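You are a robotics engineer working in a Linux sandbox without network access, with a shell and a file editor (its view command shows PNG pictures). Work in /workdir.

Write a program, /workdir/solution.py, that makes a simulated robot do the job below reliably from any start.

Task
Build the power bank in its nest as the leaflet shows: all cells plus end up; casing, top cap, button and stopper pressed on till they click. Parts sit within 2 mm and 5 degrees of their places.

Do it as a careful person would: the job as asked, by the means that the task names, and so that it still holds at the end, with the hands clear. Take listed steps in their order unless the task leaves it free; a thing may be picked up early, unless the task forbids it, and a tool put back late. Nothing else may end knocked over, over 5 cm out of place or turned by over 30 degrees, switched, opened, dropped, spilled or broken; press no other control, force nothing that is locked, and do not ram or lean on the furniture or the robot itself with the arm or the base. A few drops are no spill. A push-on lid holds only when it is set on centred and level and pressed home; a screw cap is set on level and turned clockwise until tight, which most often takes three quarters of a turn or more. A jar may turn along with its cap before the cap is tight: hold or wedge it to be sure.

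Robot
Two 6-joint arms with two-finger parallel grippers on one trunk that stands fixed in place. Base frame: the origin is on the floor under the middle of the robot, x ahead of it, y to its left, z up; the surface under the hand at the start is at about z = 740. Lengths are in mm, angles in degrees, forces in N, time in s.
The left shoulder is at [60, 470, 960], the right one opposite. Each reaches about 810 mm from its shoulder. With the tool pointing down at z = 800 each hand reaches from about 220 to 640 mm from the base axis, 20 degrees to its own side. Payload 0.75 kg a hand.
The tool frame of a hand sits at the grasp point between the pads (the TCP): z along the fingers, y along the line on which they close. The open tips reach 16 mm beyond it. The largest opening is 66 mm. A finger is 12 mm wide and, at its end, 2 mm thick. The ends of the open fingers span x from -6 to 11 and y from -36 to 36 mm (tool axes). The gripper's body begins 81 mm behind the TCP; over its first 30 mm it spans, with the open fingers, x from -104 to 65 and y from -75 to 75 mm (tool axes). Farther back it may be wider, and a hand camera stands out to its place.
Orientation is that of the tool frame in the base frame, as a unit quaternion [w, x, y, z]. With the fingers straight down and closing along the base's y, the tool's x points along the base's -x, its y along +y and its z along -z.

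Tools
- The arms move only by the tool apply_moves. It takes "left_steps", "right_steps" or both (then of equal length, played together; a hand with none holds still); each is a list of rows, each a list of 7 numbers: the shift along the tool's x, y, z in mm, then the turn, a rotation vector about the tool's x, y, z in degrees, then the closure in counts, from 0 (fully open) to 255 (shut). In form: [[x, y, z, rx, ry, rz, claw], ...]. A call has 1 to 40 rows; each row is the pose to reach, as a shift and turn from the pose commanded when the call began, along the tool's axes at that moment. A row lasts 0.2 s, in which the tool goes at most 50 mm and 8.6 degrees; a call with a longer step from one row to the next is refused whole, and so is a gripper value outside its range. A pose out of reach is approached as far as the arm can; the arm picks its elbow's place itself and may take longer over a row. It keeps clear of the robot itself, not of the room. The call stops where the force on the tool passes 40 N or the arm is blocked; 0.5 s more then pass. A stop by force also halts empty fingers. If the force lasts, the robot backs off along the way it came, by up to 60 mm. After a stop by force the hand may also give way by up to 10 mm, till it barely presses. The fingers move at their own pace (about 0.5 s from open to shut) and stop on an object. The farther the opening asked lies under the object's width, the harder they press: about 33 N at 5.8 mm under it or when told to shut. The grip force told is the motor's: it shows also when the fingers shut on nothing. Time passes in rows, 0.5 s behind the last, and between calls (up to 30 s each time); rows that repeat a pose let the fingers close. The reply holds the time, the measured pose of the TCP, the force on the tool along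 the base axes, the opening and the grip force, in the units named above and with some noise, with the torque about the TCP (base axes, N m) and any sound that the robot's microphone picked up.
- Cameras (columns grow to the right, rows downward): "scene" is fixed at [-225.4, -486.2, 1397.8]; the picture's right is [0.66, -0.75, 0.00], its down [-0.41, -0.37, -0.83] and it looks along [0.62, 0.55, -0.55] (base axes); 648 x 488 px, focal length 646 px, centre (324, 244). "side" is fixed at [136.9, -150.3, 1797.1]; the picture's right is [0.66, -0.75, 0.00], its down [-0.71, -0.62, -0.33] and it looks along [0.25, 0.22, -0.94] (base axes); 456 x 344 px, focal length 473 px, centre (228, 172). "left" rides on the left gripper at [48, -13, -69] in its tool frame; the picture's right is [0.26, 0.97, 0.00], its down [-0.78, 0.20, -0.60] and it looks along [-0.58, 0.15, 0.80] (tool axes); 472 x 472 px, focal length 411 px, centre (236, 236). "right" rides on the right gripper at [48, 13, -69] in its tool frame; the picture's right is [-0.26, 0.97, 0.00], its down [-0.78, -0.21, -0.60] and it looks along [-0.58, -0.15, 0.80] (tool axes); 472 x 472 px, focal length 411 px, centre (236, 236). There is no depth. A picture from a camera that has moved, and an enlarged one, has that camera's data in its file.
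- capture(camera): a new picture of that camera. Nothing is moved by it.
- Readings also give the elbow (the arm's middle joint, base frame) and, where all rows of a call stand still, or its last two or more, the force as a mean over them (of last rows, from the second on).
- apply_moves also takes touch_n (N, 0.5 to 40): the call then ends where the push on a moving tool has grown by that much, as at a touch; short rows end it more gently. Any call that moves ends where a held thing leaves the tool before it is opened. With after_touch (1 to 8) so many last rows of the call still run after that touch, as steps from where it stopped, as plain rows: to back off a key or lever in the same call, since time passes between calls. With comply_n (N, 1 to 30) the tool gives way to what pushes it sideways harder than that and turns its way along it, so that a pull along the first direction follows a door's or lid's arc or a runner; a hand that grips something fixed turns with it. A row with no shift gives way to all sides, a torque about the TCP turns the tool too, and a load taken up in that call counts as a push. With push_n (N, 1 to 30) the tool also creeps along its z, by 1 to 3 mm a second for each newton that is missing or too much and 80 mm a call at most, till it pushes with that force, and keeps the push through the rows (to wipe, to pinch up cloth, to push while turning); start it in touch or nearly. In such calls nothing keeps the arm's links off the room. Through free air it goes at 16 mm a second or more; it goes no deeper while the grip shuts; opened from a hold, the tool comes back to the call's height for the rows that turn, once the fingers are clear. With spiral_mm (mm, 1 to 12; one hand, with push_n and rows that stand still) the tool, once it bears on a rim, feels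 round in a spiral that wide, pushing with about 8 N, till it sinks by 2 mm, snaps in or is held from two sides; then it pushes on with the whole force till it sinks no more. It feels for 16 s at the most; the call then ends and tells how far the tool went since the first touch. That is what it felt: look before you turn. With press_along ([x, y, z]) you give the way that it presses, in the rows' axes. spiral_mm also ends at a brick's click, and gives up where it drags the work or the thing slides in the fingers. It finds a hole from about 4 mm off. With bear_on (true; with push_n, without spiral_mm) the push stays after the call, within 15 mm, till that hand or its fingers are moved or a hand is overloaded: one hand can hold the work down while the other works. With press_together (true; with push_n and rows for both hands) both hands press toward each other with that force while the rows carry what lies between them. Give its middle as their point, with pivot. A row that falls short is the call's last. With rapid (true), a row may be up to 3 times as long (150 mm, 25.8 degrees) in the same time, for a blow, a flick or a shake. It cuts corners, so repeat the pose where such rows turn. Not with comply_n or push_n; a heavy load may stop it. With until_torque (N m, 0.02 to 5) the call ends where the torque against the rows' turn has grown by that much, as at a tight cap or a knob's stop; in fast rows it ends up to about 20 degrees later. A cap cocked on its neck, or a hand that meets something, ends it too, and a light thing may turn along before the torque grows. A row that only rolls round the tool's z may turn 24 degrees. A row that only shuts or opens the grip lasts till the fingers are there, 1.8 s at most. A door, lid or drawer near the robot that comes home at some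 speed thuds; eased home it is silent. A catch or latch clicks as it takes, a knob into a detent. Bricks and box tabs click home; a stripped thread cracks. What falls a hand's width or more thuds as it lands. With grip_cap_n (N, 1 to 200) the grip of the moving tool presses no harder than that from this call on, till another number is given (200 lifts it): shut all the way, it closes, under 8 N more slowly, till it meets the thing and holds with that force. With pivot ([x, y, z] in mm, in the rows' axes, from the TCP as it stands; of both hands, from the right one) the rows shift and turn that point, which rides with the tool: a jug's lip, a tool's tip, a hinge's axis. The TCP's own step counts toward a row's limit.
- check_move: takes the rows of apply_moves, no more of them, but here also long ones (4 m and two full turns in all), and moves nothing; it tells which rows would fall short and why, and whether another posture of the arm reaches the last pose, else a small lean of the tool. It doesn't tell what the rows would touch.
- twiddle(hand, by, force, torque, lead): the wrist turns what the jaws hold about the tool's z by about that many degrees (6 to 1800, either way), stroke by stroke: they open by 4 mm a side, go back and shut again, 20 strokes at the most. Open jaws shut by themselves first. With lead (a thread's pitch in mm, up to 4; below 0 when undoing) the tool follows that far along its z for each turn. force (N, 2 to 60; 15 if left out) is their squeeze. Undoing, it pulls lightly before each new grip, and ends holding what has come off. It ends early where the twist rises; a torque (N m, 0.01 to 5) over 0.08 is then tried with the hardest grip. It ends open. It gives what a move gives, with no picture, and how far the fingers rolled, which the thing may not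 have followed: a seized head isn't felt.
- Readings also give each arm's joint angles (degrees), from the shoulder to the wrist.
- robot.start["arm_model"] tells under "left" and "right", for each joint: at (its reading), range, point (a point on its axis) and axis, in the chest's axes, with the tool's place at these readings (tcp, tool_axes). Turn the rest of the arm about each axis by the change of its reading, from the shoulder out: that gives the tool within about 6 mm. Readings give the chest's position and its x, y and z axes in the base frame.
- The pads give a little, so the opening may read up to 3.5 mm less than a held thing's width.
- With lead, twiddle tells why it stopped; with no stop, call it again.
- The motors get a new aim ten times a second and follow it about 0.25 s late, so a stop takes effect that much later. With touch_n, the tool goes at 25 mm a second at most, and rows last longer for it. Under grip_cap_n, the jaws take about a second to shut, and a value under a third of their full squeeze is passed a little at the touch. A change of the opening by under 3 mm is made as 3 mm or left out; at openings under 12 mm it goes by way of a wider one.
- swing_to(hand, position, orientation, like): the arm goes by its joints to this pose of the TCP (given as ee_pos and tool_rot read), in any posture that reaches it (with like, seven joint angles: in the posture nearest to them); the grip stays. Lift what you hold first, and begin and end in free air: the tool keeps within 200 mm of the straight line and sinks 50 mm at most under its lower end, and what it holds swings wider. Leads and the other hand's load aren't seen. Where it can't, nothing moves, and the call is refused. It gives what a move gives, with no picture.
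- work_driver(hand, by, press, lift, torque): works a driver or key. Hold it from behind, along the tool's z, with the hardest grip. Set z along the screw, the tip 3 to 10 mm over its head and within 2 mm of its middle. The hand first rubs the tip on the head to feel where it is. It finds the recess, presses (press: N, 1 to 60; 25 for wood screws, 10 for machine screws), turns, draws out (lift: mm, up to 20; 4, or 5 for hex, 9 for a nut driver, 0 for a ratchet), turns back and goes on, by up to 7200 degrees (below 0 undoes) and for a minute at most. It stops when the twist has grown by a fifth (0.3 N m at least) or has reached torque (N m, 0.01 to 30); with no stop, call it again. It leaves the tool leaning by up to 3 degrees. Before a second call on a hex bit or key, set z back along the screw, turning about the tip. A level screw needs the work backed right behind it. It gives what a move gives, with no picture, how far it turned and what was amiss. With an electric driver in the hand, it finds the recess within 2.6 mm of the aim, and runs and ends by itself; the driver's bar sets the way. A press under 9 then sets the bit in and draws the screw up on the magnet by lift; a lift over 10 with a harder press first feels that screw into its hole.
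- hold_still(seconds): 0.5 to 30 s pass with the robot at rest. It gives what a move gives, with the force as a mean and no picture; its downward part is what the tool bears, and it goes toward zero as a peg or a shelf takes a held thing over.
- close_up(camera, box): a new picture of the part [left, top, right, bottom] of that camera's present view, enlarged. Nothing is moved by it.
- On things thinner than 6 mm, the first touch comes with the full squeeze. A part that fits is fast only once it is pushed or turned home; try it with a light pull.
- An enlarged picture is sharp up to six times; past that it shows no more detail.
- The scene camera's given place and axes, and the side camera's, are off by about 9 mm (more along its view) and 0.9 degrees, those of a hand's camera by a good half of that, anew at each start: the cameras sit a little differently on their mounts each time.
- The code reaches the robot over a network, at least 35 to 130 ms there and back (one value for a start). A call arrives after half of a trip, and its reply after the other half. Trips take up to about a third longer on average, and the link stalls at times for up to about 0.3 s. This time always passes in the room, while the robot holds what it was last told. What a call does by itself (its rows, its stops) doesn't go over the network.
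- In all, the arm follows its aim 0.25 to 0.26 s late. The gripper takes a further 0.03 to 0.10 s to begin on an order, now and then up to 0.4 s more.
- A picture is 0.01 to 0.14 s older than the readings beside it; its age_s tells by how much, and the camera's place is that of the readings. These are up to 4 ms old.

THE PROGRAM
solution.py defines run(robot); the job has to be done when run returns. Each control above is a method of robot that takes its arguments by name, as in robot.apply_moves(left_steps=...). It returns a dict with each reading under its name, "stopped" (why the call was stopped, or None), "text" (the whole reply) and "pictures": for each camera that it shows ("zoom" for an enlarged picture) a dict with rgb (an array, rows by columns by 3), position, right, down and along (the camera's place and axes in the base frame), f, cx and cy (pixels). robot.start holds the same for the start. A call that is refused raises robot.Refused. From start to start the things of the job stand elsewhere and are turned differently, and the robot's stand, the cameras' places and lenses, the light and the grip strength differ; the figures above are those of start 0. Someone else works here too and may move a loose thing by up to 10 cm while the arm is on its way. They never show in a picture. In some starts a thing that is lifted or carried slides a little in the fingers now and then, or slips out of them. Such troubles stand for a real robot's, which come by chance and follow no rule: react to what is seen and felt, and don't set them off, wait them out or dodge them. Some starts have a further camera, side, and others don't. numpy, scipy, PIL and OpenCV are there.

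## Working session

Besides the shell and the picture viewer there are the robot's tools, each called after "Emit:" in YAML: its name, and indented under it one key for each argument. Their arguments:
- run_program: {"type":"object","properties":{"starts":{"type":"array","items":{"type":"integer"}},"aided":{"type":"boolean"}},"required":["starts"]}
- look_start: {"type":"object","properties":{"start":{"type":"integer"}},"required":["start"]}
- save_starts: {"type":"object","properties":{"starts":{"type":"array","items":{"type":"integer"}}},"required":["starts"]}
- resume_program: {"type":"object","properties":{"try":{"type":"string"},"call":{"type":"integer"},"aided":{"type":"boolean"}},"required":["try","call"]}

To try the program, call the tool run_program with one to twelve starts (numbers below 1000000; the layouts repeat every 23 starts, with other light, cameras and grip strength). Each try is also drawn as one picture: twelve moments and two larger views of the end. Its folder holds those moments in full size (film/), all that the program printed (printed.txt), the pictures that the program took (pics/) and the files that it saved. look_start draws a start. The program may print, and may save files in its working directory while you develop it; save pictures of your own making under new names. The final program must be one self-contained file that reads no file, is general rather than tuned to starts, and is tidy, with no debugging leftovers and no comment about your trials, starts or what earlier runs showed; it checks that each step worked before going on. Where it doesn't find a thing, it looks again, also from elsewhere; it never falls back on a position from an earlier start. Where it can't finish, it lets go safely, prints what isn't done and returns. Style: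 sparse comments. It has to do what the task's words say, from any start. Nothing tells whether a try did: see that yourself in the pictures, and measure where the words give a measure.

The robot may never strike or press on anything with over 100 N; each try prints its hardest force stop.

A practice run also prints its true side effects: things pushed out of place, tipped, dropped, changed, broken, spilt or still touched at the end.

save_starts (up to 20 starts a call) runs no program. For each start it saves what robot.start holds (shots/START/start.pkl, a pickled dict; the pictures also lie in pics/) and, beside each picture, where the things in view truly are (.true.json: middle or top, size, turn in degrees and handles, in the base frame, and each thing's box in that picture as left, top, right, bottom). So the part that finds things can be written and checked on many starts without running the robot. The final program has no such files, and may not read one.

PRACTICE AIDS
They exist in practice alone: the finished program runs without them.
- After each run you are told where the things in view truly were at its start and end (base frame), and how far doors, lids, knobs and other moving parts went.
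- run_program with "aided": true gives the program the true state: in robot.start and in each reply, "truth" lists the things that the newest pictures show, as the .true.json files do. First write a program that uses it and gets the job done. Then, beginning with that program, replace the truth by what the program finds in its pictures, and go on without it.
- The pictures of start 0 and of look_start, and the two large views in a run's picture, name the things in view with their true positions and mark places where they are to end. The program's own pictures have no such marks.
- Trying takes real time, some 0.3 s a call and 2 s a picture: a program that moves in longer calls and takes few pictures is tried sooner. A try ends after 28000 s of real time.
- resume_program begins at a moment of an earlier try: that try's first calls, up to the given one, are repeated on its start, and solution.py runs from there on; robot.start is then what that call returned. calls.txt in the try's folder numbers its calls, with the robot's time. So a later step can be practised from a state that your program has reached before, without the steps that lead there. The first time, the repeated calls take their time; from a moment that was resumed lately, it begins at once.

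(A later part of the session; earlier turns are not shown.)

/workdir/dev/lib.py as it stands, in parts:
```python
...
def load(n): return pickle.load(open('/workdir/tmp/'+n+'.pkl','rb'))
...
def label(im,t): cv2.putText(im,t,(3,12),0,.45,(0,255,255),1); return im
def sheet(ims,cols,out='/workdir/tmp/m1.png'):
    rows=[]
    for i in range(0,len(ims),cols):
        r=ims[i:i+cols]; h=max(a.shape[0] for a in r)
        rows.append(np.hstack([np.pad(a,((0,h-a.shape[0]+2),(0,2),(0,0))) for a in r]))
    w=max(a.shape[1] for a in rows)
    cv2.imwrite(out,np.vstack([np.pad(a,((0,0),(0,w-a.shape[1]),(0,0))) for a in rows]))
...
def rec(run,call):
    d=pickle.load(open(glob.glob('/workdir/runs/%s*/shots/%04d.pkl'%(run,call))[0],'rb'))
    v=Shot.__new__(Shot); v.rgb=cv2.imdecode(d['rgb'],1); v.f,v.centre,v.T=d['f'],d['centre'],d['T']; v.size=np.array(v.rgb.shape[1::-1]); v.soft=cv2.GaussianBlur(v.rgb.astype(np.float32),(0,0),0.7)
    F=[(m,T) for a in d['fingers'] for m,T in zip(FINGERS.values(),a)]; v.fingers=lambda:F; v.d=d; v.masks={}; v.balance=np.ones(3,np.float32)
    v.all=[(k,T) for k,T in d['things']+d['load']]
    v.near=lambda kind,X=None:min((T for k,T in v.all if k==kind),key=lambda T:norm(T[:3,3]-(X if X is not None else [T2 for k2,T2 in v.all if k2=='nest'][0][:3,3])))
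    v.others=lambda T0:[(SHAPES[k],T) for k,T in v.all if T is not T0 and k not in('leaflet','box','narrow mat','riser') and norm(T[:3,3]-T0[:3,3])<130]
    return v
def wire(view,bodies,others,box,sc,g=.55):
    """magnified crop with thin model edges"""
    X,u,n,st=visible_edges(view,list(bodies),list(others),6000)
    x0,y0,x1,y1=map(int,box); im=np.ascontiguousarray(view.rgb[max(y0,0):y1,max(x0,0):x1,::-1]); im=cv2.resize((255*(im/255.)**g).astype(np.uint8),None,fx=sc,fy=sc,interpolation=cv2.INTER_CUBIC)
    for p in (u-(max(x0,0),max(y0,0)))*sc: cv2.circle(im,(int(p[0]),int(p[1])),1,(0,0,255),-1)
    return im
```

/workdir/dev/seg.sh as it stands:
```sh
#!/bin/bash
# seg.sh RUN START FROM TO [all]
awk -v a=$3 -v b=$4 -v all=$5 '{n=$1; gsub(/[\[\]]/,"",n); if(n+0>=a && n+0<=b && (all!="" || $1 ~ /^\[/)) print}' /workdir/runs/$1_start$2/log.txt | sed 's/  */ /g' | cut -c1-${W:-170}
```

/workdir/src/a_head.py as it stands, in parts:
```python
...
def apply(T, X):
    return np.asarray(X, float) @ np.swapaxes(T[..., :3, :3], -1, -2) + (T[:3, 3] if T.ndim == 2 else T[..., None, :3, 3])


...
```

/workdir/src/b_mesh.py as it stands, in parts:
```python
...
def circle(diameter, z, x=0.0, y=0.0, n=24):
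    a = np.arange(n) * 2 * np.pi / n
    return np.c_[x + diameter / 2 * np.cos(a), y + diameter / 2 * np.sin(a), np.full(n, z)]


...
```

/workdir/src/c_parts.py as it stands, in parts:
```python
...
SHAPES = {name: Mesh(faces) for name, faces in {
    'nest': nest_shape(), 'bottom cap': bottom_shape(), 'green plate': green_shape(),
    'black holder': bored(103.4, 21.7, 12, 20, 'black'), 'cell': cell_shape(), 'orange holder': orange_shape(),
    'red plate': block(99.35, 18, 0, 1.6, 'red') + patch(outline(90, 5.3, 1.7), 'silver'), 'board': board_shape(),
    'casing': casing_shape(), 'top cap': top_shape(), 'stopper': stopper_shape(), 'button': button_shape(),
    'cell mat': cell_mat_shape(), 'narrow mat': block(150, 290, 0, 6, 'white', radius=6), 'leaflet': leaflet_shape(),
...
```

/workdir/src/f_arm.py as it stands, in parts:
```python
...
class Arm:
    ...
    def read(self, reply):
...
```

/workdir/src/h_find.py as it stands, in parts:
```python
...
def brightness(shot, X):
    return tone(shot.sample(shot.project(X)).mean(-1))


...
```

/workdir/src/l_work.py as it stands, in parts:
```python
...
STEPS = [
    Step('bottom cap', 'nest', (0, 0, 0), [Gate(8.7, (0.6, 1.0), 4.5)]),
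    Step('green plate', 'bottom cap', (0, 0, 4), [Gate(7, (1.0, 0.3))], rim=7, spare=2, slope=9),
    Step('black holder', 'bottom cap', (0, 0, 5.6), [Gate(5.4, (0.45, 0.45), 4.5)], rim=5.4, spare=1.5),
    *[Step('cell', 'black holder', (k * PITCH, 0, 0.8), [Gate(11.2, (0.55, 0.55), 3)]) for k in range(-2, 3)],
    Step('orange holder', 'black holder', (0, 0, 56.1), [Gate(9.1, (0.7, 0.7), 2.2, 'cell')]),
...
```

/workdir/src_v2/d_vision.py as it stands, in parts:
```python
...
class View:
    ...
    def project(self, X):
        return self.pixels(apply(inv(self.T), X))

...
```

View /workdir/tmp/m1.png

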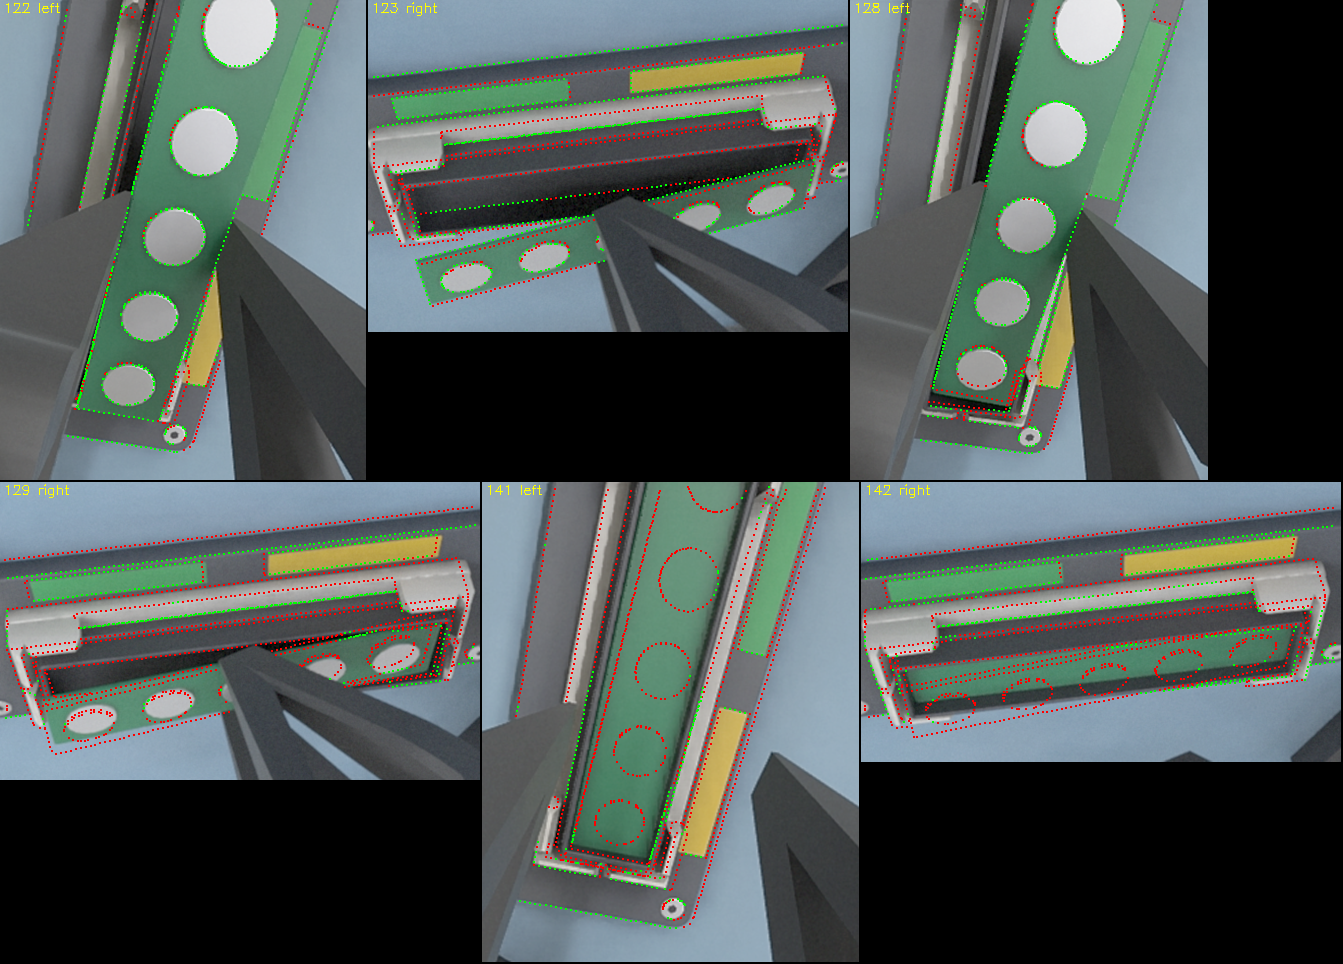

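```bash
cd /workdir; dev/seg.sh 032 28 1029 1130 | grep -E "LOOK|locate|stack" | cut -c1-135 | head -36; dev/seg.sh 032 28 262 300 | grep -E "poles|locate|PICK|PUT|TROU" | cut -c1-135;  dev/seg.sh 032 32 247 272 | grep -E "poles|locate|PICK|PUT|TROU" | cut -c1-135; sed -n '/^def plus_sign/,/^def [a-z_]*(.*$/p' src/h_find.py | head -40
```

```text
[1032] locate top cap s0.75 n421 moved [-0.6 -0.3 0.7 0.1 0.2 0.3] [377.3 -67.8 751.6] yaw 158.6 tilt 0.6 TRUE [374, -65, 751] yaw 159 
[1032] locate top cap s0.53 n419 moved [ -0.6 -0.3 0.8 -1.4 0.7 -179.7] [377.3 -67.8 751.7] yaw -21.3 tilt 0.7 TRUE [374, -65, 751] yaw
[1045] locate top cap s0.68 n270 moved [ 0.4 -0.4 -0.2 -0.5 -0.5 -1.6] [383.3 -71. 782.7] yaw 159.3 tilt 2.7 TRUE [379, -68, 783] yaw 1
[1048] locate top cap s0.74 n228 moved [-0.1 -0.1 -0. 0.1 0.3 0.1] [519.9 62.9 875.8] yaw -90.1 tilt 1.2 TRUE [516, 65, 876] yaw -90 ti
[1048] stack 13 casing 1 s0.59 n61 [-0.5 0.6 -0. -0. -0. -0.2]
[1048] stack 1 casing 1 s0.85 n136 [-0.1 -0. -0. -0. -0. -0. ]
[1053] stack 13 casing 1 s0.44 n336 [ 0. -0.4 -0.2 -0.1 -0.1 0. ]
[1053] stack 1 casing 1 s0.52 n298 [-0.3 0. -0. 0. 0.1 -0. ]
[1053] stack 1 casing 2 s0.53 n297 [-0. 0. -0. 0.1 0. -0. ]
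[1053] locate top cap s0.62 n511 moved [-0.1 -0. 0.1 -0.2 0.9 0. ] [494.9 70.6 851.9] yaw -90.3 tilt 0.6 TRUE [491, 73, 852] yaw -90 ti
[1053] LOOK top cap h [15.8 15.6 16.5 16.2] off [[2.1, 2.1], [1.3, 1.6]]
[1072] stack 1 casing 2 s0.59 n262 [ 1.1 -0.9 -0.1 0.1 0.2 0.2]
[1072] locate top cap s0.65 n479 moved [-0. 0.1 0.5 1. 0.1 0.4] [492. 70.4 841.4] yaw -90.0 tilt 0.9 TRUE [488, 73, 842] yaw -90 tilt 0
[1072] LOOK top cap h [6.1 5.7 5.5 5.1] off [[1.4, 1.3], [-2.7, -2.4]]
[1075] stack 1 casing 2 s0.45 n358 [ 0. -0.2 -0.5 -0. 0.3 0. ]
[1075] locate top cap s0.55 n499 moved [ 0.1 -0.1 0.7 0. -0.1 -0.1] [494. 69.9 854.9] yaw -90.2 tilt 0.9 TRUE [490, 73, 855] yaw -90 ti
[1075] LOOK top cap h [19.7 19.3 18.9 18.5] off [[1.7, 1.7], [-0.6, -0.6]]
[1094] stack 1 casing 2 s0.61 n404 [-0.9 0.3 0.1 0. -0.2 -0. ]
[1094] locate top cap s0.56 n504 moved [-0.3 0.3 -0.5 0.8 0.2 0.5] [499.7 64.6 841.5] yaw -90.1 tilt 0.2 TRUE [496, 67, 841] yaw -90 ti
[1094] LOOK top cap h [5.9 5.8 5.7 5.6] off [[7.3, 7.2], [5.9, 6.2]]
[1097] stack 1 casing 2 s0.54 n509 [0.2 0. 0.1 0.2 0. 0.2]
[1097] locate top cap s0.55 n502 moved [ 0.1 0. 0.3 0. -0. -0.1] [502.1 65.5 854.5] yaw -90.2 tilt 0.4 TRUE [498, 68, 854] yaw -90 tilt
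[1097] LOOK top cap h [19.1 19. 18.4 18.3] off [[6.4, 6.4], [8.5, 8.2]]
[1116] stack 1 casing 2 s0.25 n325 [ 3.4 -0.5 0.8 0. 0.4 -0.9]
[1116] locate top cap s0.68 n506 moved [-0.1 0.2 -0.1 1.6 -0.3 0.2] [495.6 66. 842.5] yaw -89.8 tilt 0.5 TRUE [491, 69, 843] yaw -90 ti
[1116] LOOK top cap h [7.2 7.1 6.3 6.2] off [[5.7, 5.2], [-2.6, -0.5]]
[1119] stack 1 casing 2 s0.44 n354 [-3.1 0.1 0. 0. 0. 0.3]
[1119] locate top cap s0.48 n501 moved [ 0.2 -0.2 1.8 0.1 0.1 -0.2] [498.1 65.8 855.5] yaw -90.0 tilt 0.8 TRUE [494, 69, 855] yaw -90 t
[1119] LOOK top cap h [20.4 20.3 19.1 18.9] off [[5.8, 5.5], [3.5, 4.7]]
[262] PICK cell left cost 3.5 last at [-2.5 0. 45.5] z [-0.71 0. -0.71] 32.0 32.0
[266] locate cell s0.75 n168 moved [-0.5 -0.5 0.4 -0.1 -0.4 -0. ] [587.8 14.3 772.3] yaw 151.4 tilt 0.4 TRUE [584, 18, 772] yaw -91 til
[266] poles 1
[277] locate cell s0.67 n286 moved [ 0.1 0.2 1. 0.2 -0.2 -0. ] [588.1 14.1 797.5] yaw 152.5 tilt 1.6 TRUE [584, 18, 798] yaw -90 tilt 1
[280] locate cell s0.63 n287 moved [ 0.1 0.1 -0.2 0.1 -0.1 -0. ] [527.6 112. 822.1] yaw 74.6 tilt 0.3 TRUE [524, 115, 822] yaw -167 til
[285] locate cell s0.54 n559 moved [-2. -0.2 0.4 -0.3 1.8 0. ] [491.4 113.9 804.6] yaw 75.0 tilt 2.5 TRUE [488, 117, 804] yaw -167 tilt
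[285] poles -1
[285] TROUBLE Trouble('the cell is upside down') in ['deliver', 'run', 'put_in', 'approach']
[287] locate cell s0.55 n234 moved [ 0.4 0.5 1.4 -0.2 -1.6 0. ] [492.5 113.9 829. ] yaw -105.1 tilt 178.8 TRUE [489, 117, 828] yaw -167
[287] PUT cell
[290] locate cell s0.48 n239 moved [ 0.1 -0.5 0.6 -0.5 0.1 0.1] [437.2 317.7 778.4] yaw -107.2 tilt 90.6 TRUE [432, 323, 778] yaw 165 t
[295] PICK cell left cost 3.1 last at [-2.2 0. 45.3] z [-0.64 0. -0.77] 32.0 32.0
[298] locate cell s0.53 n173 moved [-0.3 3.5 1.1 -0.7 0.2 -0.7] [436.9 322.7 755.7] yaw 74.6 tilt 90.7 TRUE [432, 324, 755] yaw 165 til
[298] poles -1
[298] PICK cell left cost 3.1 last at [-2.2 0. 45.3] z [-0.64 0. -0.77] 32.0 32.0
[247] PICK cell right cost 2.6 last at [-1.2 0. 44.7] z [-0.34 0. -0.94] 32.0 32.0
[251] locate cell s0.73 n152 moved [-0.1 -0.6 0.8 -0.7 0.1 0. ] [ 569.2 -250.4 779. ] yaw 179.6 tilt 0.6 TRUE [572, -245, 778] yaw -90 
[251] poles 1
[261] locate cell s0.63 n295 moved [-0.5 -0.3 -0.6 -0.7 0.2 0. ] [ 569.9 -250.7 813.6] yaw 177.5 tilt 0.6 TRUE [573, -246, 813] yaw -90
[264] locate cell s0.67 n294 moved [ 0.3 1. -0.4 0.9 -0.3 -0. ] [520.7 -33.9 818.5] yaw -105.0 tilt 1.0 TRUE [522, -30, 819] yaw -13 ti
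[269] locate cell s0.55 n470 moved [-0.8 -0.1 0.5 -0.1 0.8 0. ] [489.5 -27.1 807.1] yaw -105.2 tilt 0.7 TRUE [491, -23, 807] yaw -13 ti
[269] poles -1
[269] TROUBLE Trouble('the cell is upside down') in ['deliver', 'run', 'put_in', 'approach']
[271] locate cell s0.53 n245 moved [ 0.2 0.1 1.2 1. -0.6 -0. ] [491.7 -25.9 876.5] yaw 74.4 tilt 178.9 TRUE [493, -22, 875] yaw -14 til
def plus_sign(shots, cell, others):
    """Above 0 if the cell's ends look as its pose says (a ring round a nub at plus, a plain disc at minus), below if swapped."""
    votes = [(0, 0)]
    for shot, (T, sign) in itertools.product(shots, ((cell.T, 1), (cell.turned(OVER), -1))):
        rings = apply(T, [circle(d, 64.7, n=16) for d in (2, 5, 6.6, 7.9, 9.6, 11.2)])
        facing = unit(shot.T[:3, 3] - rings[0, 0]) @ T[:3, 2]
        shown = shows(shot, others, rings.reshape(-1, 3)).reshape(6, -1).all(0)
        if facing > 0.35 and shown.sum() >= 6:
            tones = brightness(shot, rings[:, shown])
            contrast = np.ptp(np.median(tones - tones.mean(0), 1))
            votes.append((facing * shown.mean(), sign * (1 if contrast > 0.04 else -1)))
    return max(votes)[1]


def label_ink(shot, T):
```

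```bash
cd /workdir; dev/seg.sh 032 28 1053 1095 all | grep -vE "locate|stack" | cut -c1-100; cat > dev/crop.py <<'E'
import sys; sys.path.insert(0,'/workdir/dev')
from lib import *
ims=[]
for a in sys.argv[1:]:
    run,c=a.split(':'); v=rec(run,int(c)); k,T=v.d['load'][0]
    u=v.project(apply(T,(0,0,64.7))); X=apply(T,[circle(d,64.7,n=16) for d in (2,5,6.6,7.9,9.6,11.2)])
    r=np.ptp(v.project(apply(T,circle(20,64.7)))).clip(0,70)*0+55
    ims.append(label(wire(v,[(SHAPES[k],T)],[],(u[0]-r,u[1]-r,u[0]+r,u[1]+r),3,1),a[-6:]))
    tones=brightness(v,X); print(a,np.median(tones-tones.mean(0),1),tones.mean())
sheet(ims,4)
E
OMP_NUM_THREADS=1 timeout 100 python3 dev/crop.py 032_start28:284 032_start28:285 032_start32:268 032_start32:269 2>&1 | tail -5
```

```text
[1053] LOOK top cap h [15.8 15.6 16.5 16.2] off [[2.1, 2.1], [1.3, 1.6]]
 1054 t1434 r n3 [487.4, 53.2, 857.5] F [11.2, 10.2, -2.4] w 27.8 32.9 
 1055 t1435 r n1 [486.9, 54.6, 857.7] F [-10.1, -9.2, 0.0] w 27.8 32.7 
 1056 t1436 r n1 [486.3, 54.3, 854.2] F [-6.4, -6.0, 0.7] w 27.8 33.0 
 1057 t1437 r n1 [486.0, 54.3, 856.4] F [-10.9, -8.7, 0.6] w 27.8 32.9 
 1058 t1438 r n1 [487.4, 53.8, 856.4] F [-10.0, -8.4, 0.6] w 27.8 33.4 
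 1059 t1439 r n1 [488.2, 53.1, 855.6] F [-1.2, 0.3, 1.1] w 27.8 32.6 
 1060 t1440 r n1 [487.4, 51.8, 854.3] F [-9.7, -9.0, 0.5] w 27.8 33.3 
 1061 t1440 r n1 [487.6, 52.3, 853.7] F [-0.9, -2.0, 1.0] w 27.8 33.1 
 1062 t1441 r n1 [487.5, 53.5, 853.3] F [2.1, 2.0, 1.3] w 27.8 33.0 
 1063 t1442 r n1 [487.3, 52.9, 854.7] F [-10.4, -9.2, -0.2] w 27.8 32.7 
 1064 t1443 r n1 [489.2, 53.5, 856.3] F [-6.3, -5.9, 0.4] w 27.8 32.5 
[1064] DIP
 1065 t1445 r n7 [490.4, 50.9, 851.7] F [-2.6, -3.6, 1.4] w 27.8 33.1 
 1066 t1447 r n4 [489.2, 49.8, 848.2] F [9.7, 8.6, 4.4] w 27.8 33.0 
 1067 t1449 r n10 [488.8, 50.0, 848.3] F [-1.0, -1.4, 3.1] w 27.8 32.8 
 1068 t1452 r n10 [483.6, 52.9, 848.2] F [0.4, 2.2, 2.5] w 27.8 32.7 
 1069 t1455 r n10 [487.0, 50.2, 848.4] F [-5.0, -3.7, 3.2] w 27.8 33.1 
 1070 t1457 r n10 [484.0, 52.0, 848.1] F [6.2, 5.7, 6.3] w 27.8 33.2 
[1072] LOOK top cap h [6.1 5.7 5.5 5.1] off [[1.4, 1.3], [-2.7, -2.4]]
 1073 t1459 r n3 [486.1, 51.4, 860.8] F [-0.2, -0.9, -3.5] w 27.8 32.2 
[1075] LOOK top cap h [19.7 19.3 18.9 18.5] off [[1.7, 1.7], [-0.6, -0.6]]
 1076 t1461 r n4 [486.8, 50.3, 852.0] F [-7.4, -6.5, 1.1] w 27.8 32.5 
 1077 t1462 r n1 [490.3, 53.1, 856.2] F [-9.7, -8.5, 0.2] w 27.8 33.2 
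 1078 t1463 r n1 [486.6, 51.4, 850.1] F [-7.2, -5.8, -0.4] w 27.8 32.8 
 1079 t1464 r n1 [490.1, 55.3, 857.2] F [-11.0, -9.4, 0.1] w 27.8 32.6 
 1080 t1465 r n1 [488.1, 52.5, 851.0] F [-10.2, -9.1, 0.5] w 27.8 32.6 
 1081 t1466 r n1 [491.2, 55.5, 858.6] F [-2.5, -1.7, 0.7] w 27.8 32.4 
 1082 t1467 r n1 [487.3, 53.0, 852.7] F [-10.7, -9.3, 0.5] w 27.8 32.9 
 1083 t1468 r n1 [490.9, 54.4, 857.9] F [-8.2, -8.0, 0.0] w 27.8 33.1 
 1084 t1468 r n1 [490.2, 53.0, 853.6] F [-8.9, -7.3, 0.2] w 27.8 32.6 
 1085 t1470 r n1 [490.7, 52.6, 852.9] F [-2.2, -1.7, 0.9] w 27.8 32.8 
 1086 t1470 r n1 [490.9, 51.1, 850.0] F [-9.4, -9.5, 1.0] w 27.8 32.5 
[1086] DIP
 1087 t1472 r n4 [492.8, 49.4, 850.2] F [-9.1, -7.3, 1.2] w 27.8 33.1 
 1088 t1473 r n4 [490.8, 49.3, 848.3] F [8.9, 8.3, 6.2] w 27.8 32.8 
 1089 t1476 r n10 [489.6, 48.6, 849.0] F [-8.0, -7.6, 0.8] w 27.8 32.9 
 1090 t1478 r n10 [488.2, 50.3, 849.2] F [-3.6, -3.3, 1.0] w 27.8 32.2 
 1091 t1481 r n10 [488.1, 50.4, 848.3] F [0.5, 0.8, 4.0] w 27.8 33.3 
 1092 t1484 r n10 [491.7, 46.3, 848.6] F [1.6, -0.2, 3.7] w 27.8 32.8 
[1094] LOOK top cap h [5.9 5.8 5.7 5.6] off [[7.3, 7.2], [5.9, 6.2]]
 1095 t1486 r n3 [494.3, 47.0, 861.1] F [1.1, 0.5, -3.2] w 27.8 32.4 
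032_start28:284 [ 0.  0.  0. -0.  0.  0.] 5.5739975
032_start28:285 [-0.13 -0.06 -0.02  0.09  0.09  0.1 ] 5.1973653
032_start32:268 [-0.01 -0.01  0.02 -0.01 -0.01  0.  ] 4.6074405
032_start32:269 [ 0.01 -0.02 -0.03 -0.01 -0.02  0.02] 3.580897
```

View /workdir/tmp/m1.png

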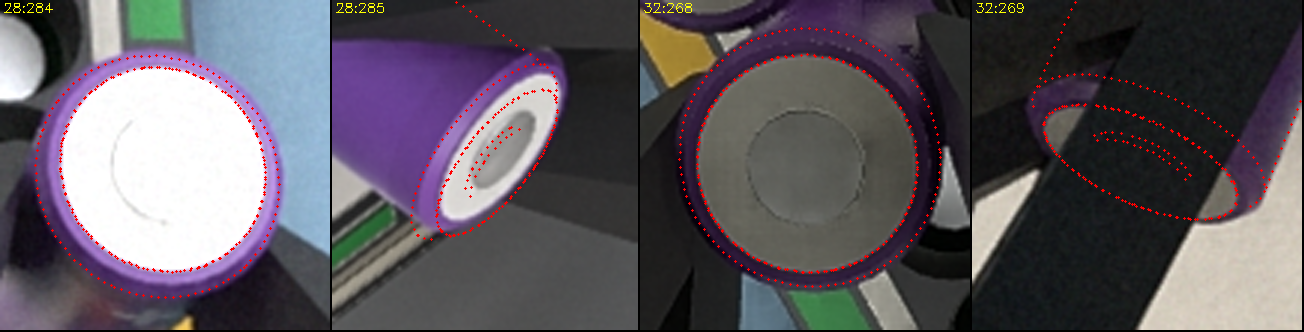

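```bash
cd /workdir; cat > dev/st.py <<'E'
exec(open('/workdir/dev/lib.py').read())
import gzip
class _G(dict):
    pass
def restore(path):
    class U(pickle.Unpickler):
        def persistent_load(s,p): return {'c':lambda:globals()[p[1]],'r':lambda:None,'m':lambda:SHAPES[p[1]],'s':lambda:STEPS[p[1]],'z':lambda:None}[p[0]]()
    return U(gzip.open(path)).load()
E
cat > tmp/t.py <<'E'
exec(open('/workdir/dev/st.py').read())
for s,cs in((28,(73,492,814,1029,1230,1417)),(32,(449,1025)),(23,(389,736)),(40,(374,))):
  for c in cs:
    j=restore('runs/032_start%d/st/%04d.pkl'%(s,c))
    for a in j.arms: print(s,c,a.name[0],a.sag,a.slack)
print(j.arms[1].q)
E
OMP_NUM_THREADS=1 timeout 100 python3 tmp/t.py 2>&1 | tail -24; sed -n 1056,1064p runs/032_start28/calls.txt | cut -c1-260; ls runs/032_start28
```

```text
28 73 l [ 0.06  0.11 -0.37 -0.01  0.04  0.03] [0.13 0.54 0.49 0.2  0.22 0.17]
28 73 r [-0.02  0.13 -0.23  0.04 -0.12 -0.05] [0.13 0.49 0.51 0.17 0.18 0.22]
28 492 l [-0.06  0.19 -0.42  0.02  0.04 -0.02] [0.15 0.61 0.52 0.23 0.3  0.19]
28 492 r [-0.05  0.21 -0.43  0.02 -0.03 -0.06] [0.14 0.6  0.61 0.17 0.18 0.06]
28 814 l [ 0.    0.17 -0.38 -0.02 -0.04  0.01] [0.23 0.55 0.56 0.23 0.3  0.25]
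28 814 r [-0.11  0.3  -0.43 -0.03  0.01 -0.08] [0.19 0.59 0.57 0.18 0.19 0.17]
28 1029 l [-0.05  0.17 -0.4  -0.03 -0.01 -0.07] [0.2  0.6  0.52 0.23 0.22 0.26]
28 1029 r [-0.12  0.46 -0.33 -0.   -0.07 -0.03] [0.22 0.5  0.42 0.1  0.2  0.24]
28 1230 l [-0.    0.18 -0.4  -0.07  0.02 -0.01] [0.21 0.64 0.58 0.19 0.21 0.26]
28 1230 r [-0.04  0.62 -0.26  0.17 -0.35 -0.16] [0.25 0.6  0.6  0.14 0.48 0.3 ]
28 1417 l [-0.03  0.18 -0.39 -0.04  0.02 -0.05] [0.2  0.66 0.63 0.18 0.21 0.24]
28 1417 r [-0.    0.55 -0.07  0.28 -0.54 -0.23] [0.25 0.54 0.73 0.25 0.6  0.31]
32 449 l [ 0.03  0.23 -0.38  0.06 -0.03 -0.05] [0.23 0.54 0.45 0.17 0.18 0.09]
32 449 r [ 0.03  0.11 -0.44 -0.11  0.01  0.2 ] [0.23 0.58 0.45 0.21 0.08 0.19]
32 1025 l [-0.02  0.29 -0.4   0.07  0.03 -0.09] [0.16 0.53 0.47 0.17 0.18 0.11]
32 1025 r [ 0.1   0.1  -0.47 -0.12  0.13  0.2 ] [0.18 0.41 0.4  0.08 0.2  0.23]
23 389 l [-0.04  0.33 -0.5   0.04  0.08 -0.08] [0.19 0.51 0.4  0.13 0.17 0.26]
23 389 r [ 0.    0.09 -0.19  0.08 -0.07 -0.05] [0.19 0.5  0.36 0.27 0.29 0.25]
23 736 l [ 0.04  0.38 -0.59  0.03  0.05 -0.05] [0.25 0.5  0.48 0.15 0.22 0.29]
23 736 r [ 0.16  0.09 -0.17  0.03 -0.04  0.1 ] [0.12 0.53 0.43 0.21 0.28 0.15]
40 374 l [-0.11  0.08 -0.26  0.07 -0.11 -0.18] [0.18 0.56 0.42 0.16 0.15 0.15]
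40 374 r [-0.05  0.19 -0.4  -0.    0.07  0.03] [0.18 0.53 0.43 0.26 0.19 0.35]
[ 68.96  39.68  67.02 -13.59  45.92  81.93]
1056 1436.2 s apply_moves
1057 1437.0 s apply_moves
1058 1437.9 s apply_moves
1059 1438.7 s apply_moves
1060 1439.6 s apply_moves
1061 1440.4 s apply_moves
1062 1441.2 s apply_moves
1063 1442.1 s apply_moves
1064 1443.1 s apply_moves
calls.txt
film
film.png
log.txt
pics
printed.txt
shots
solution.py
st
```

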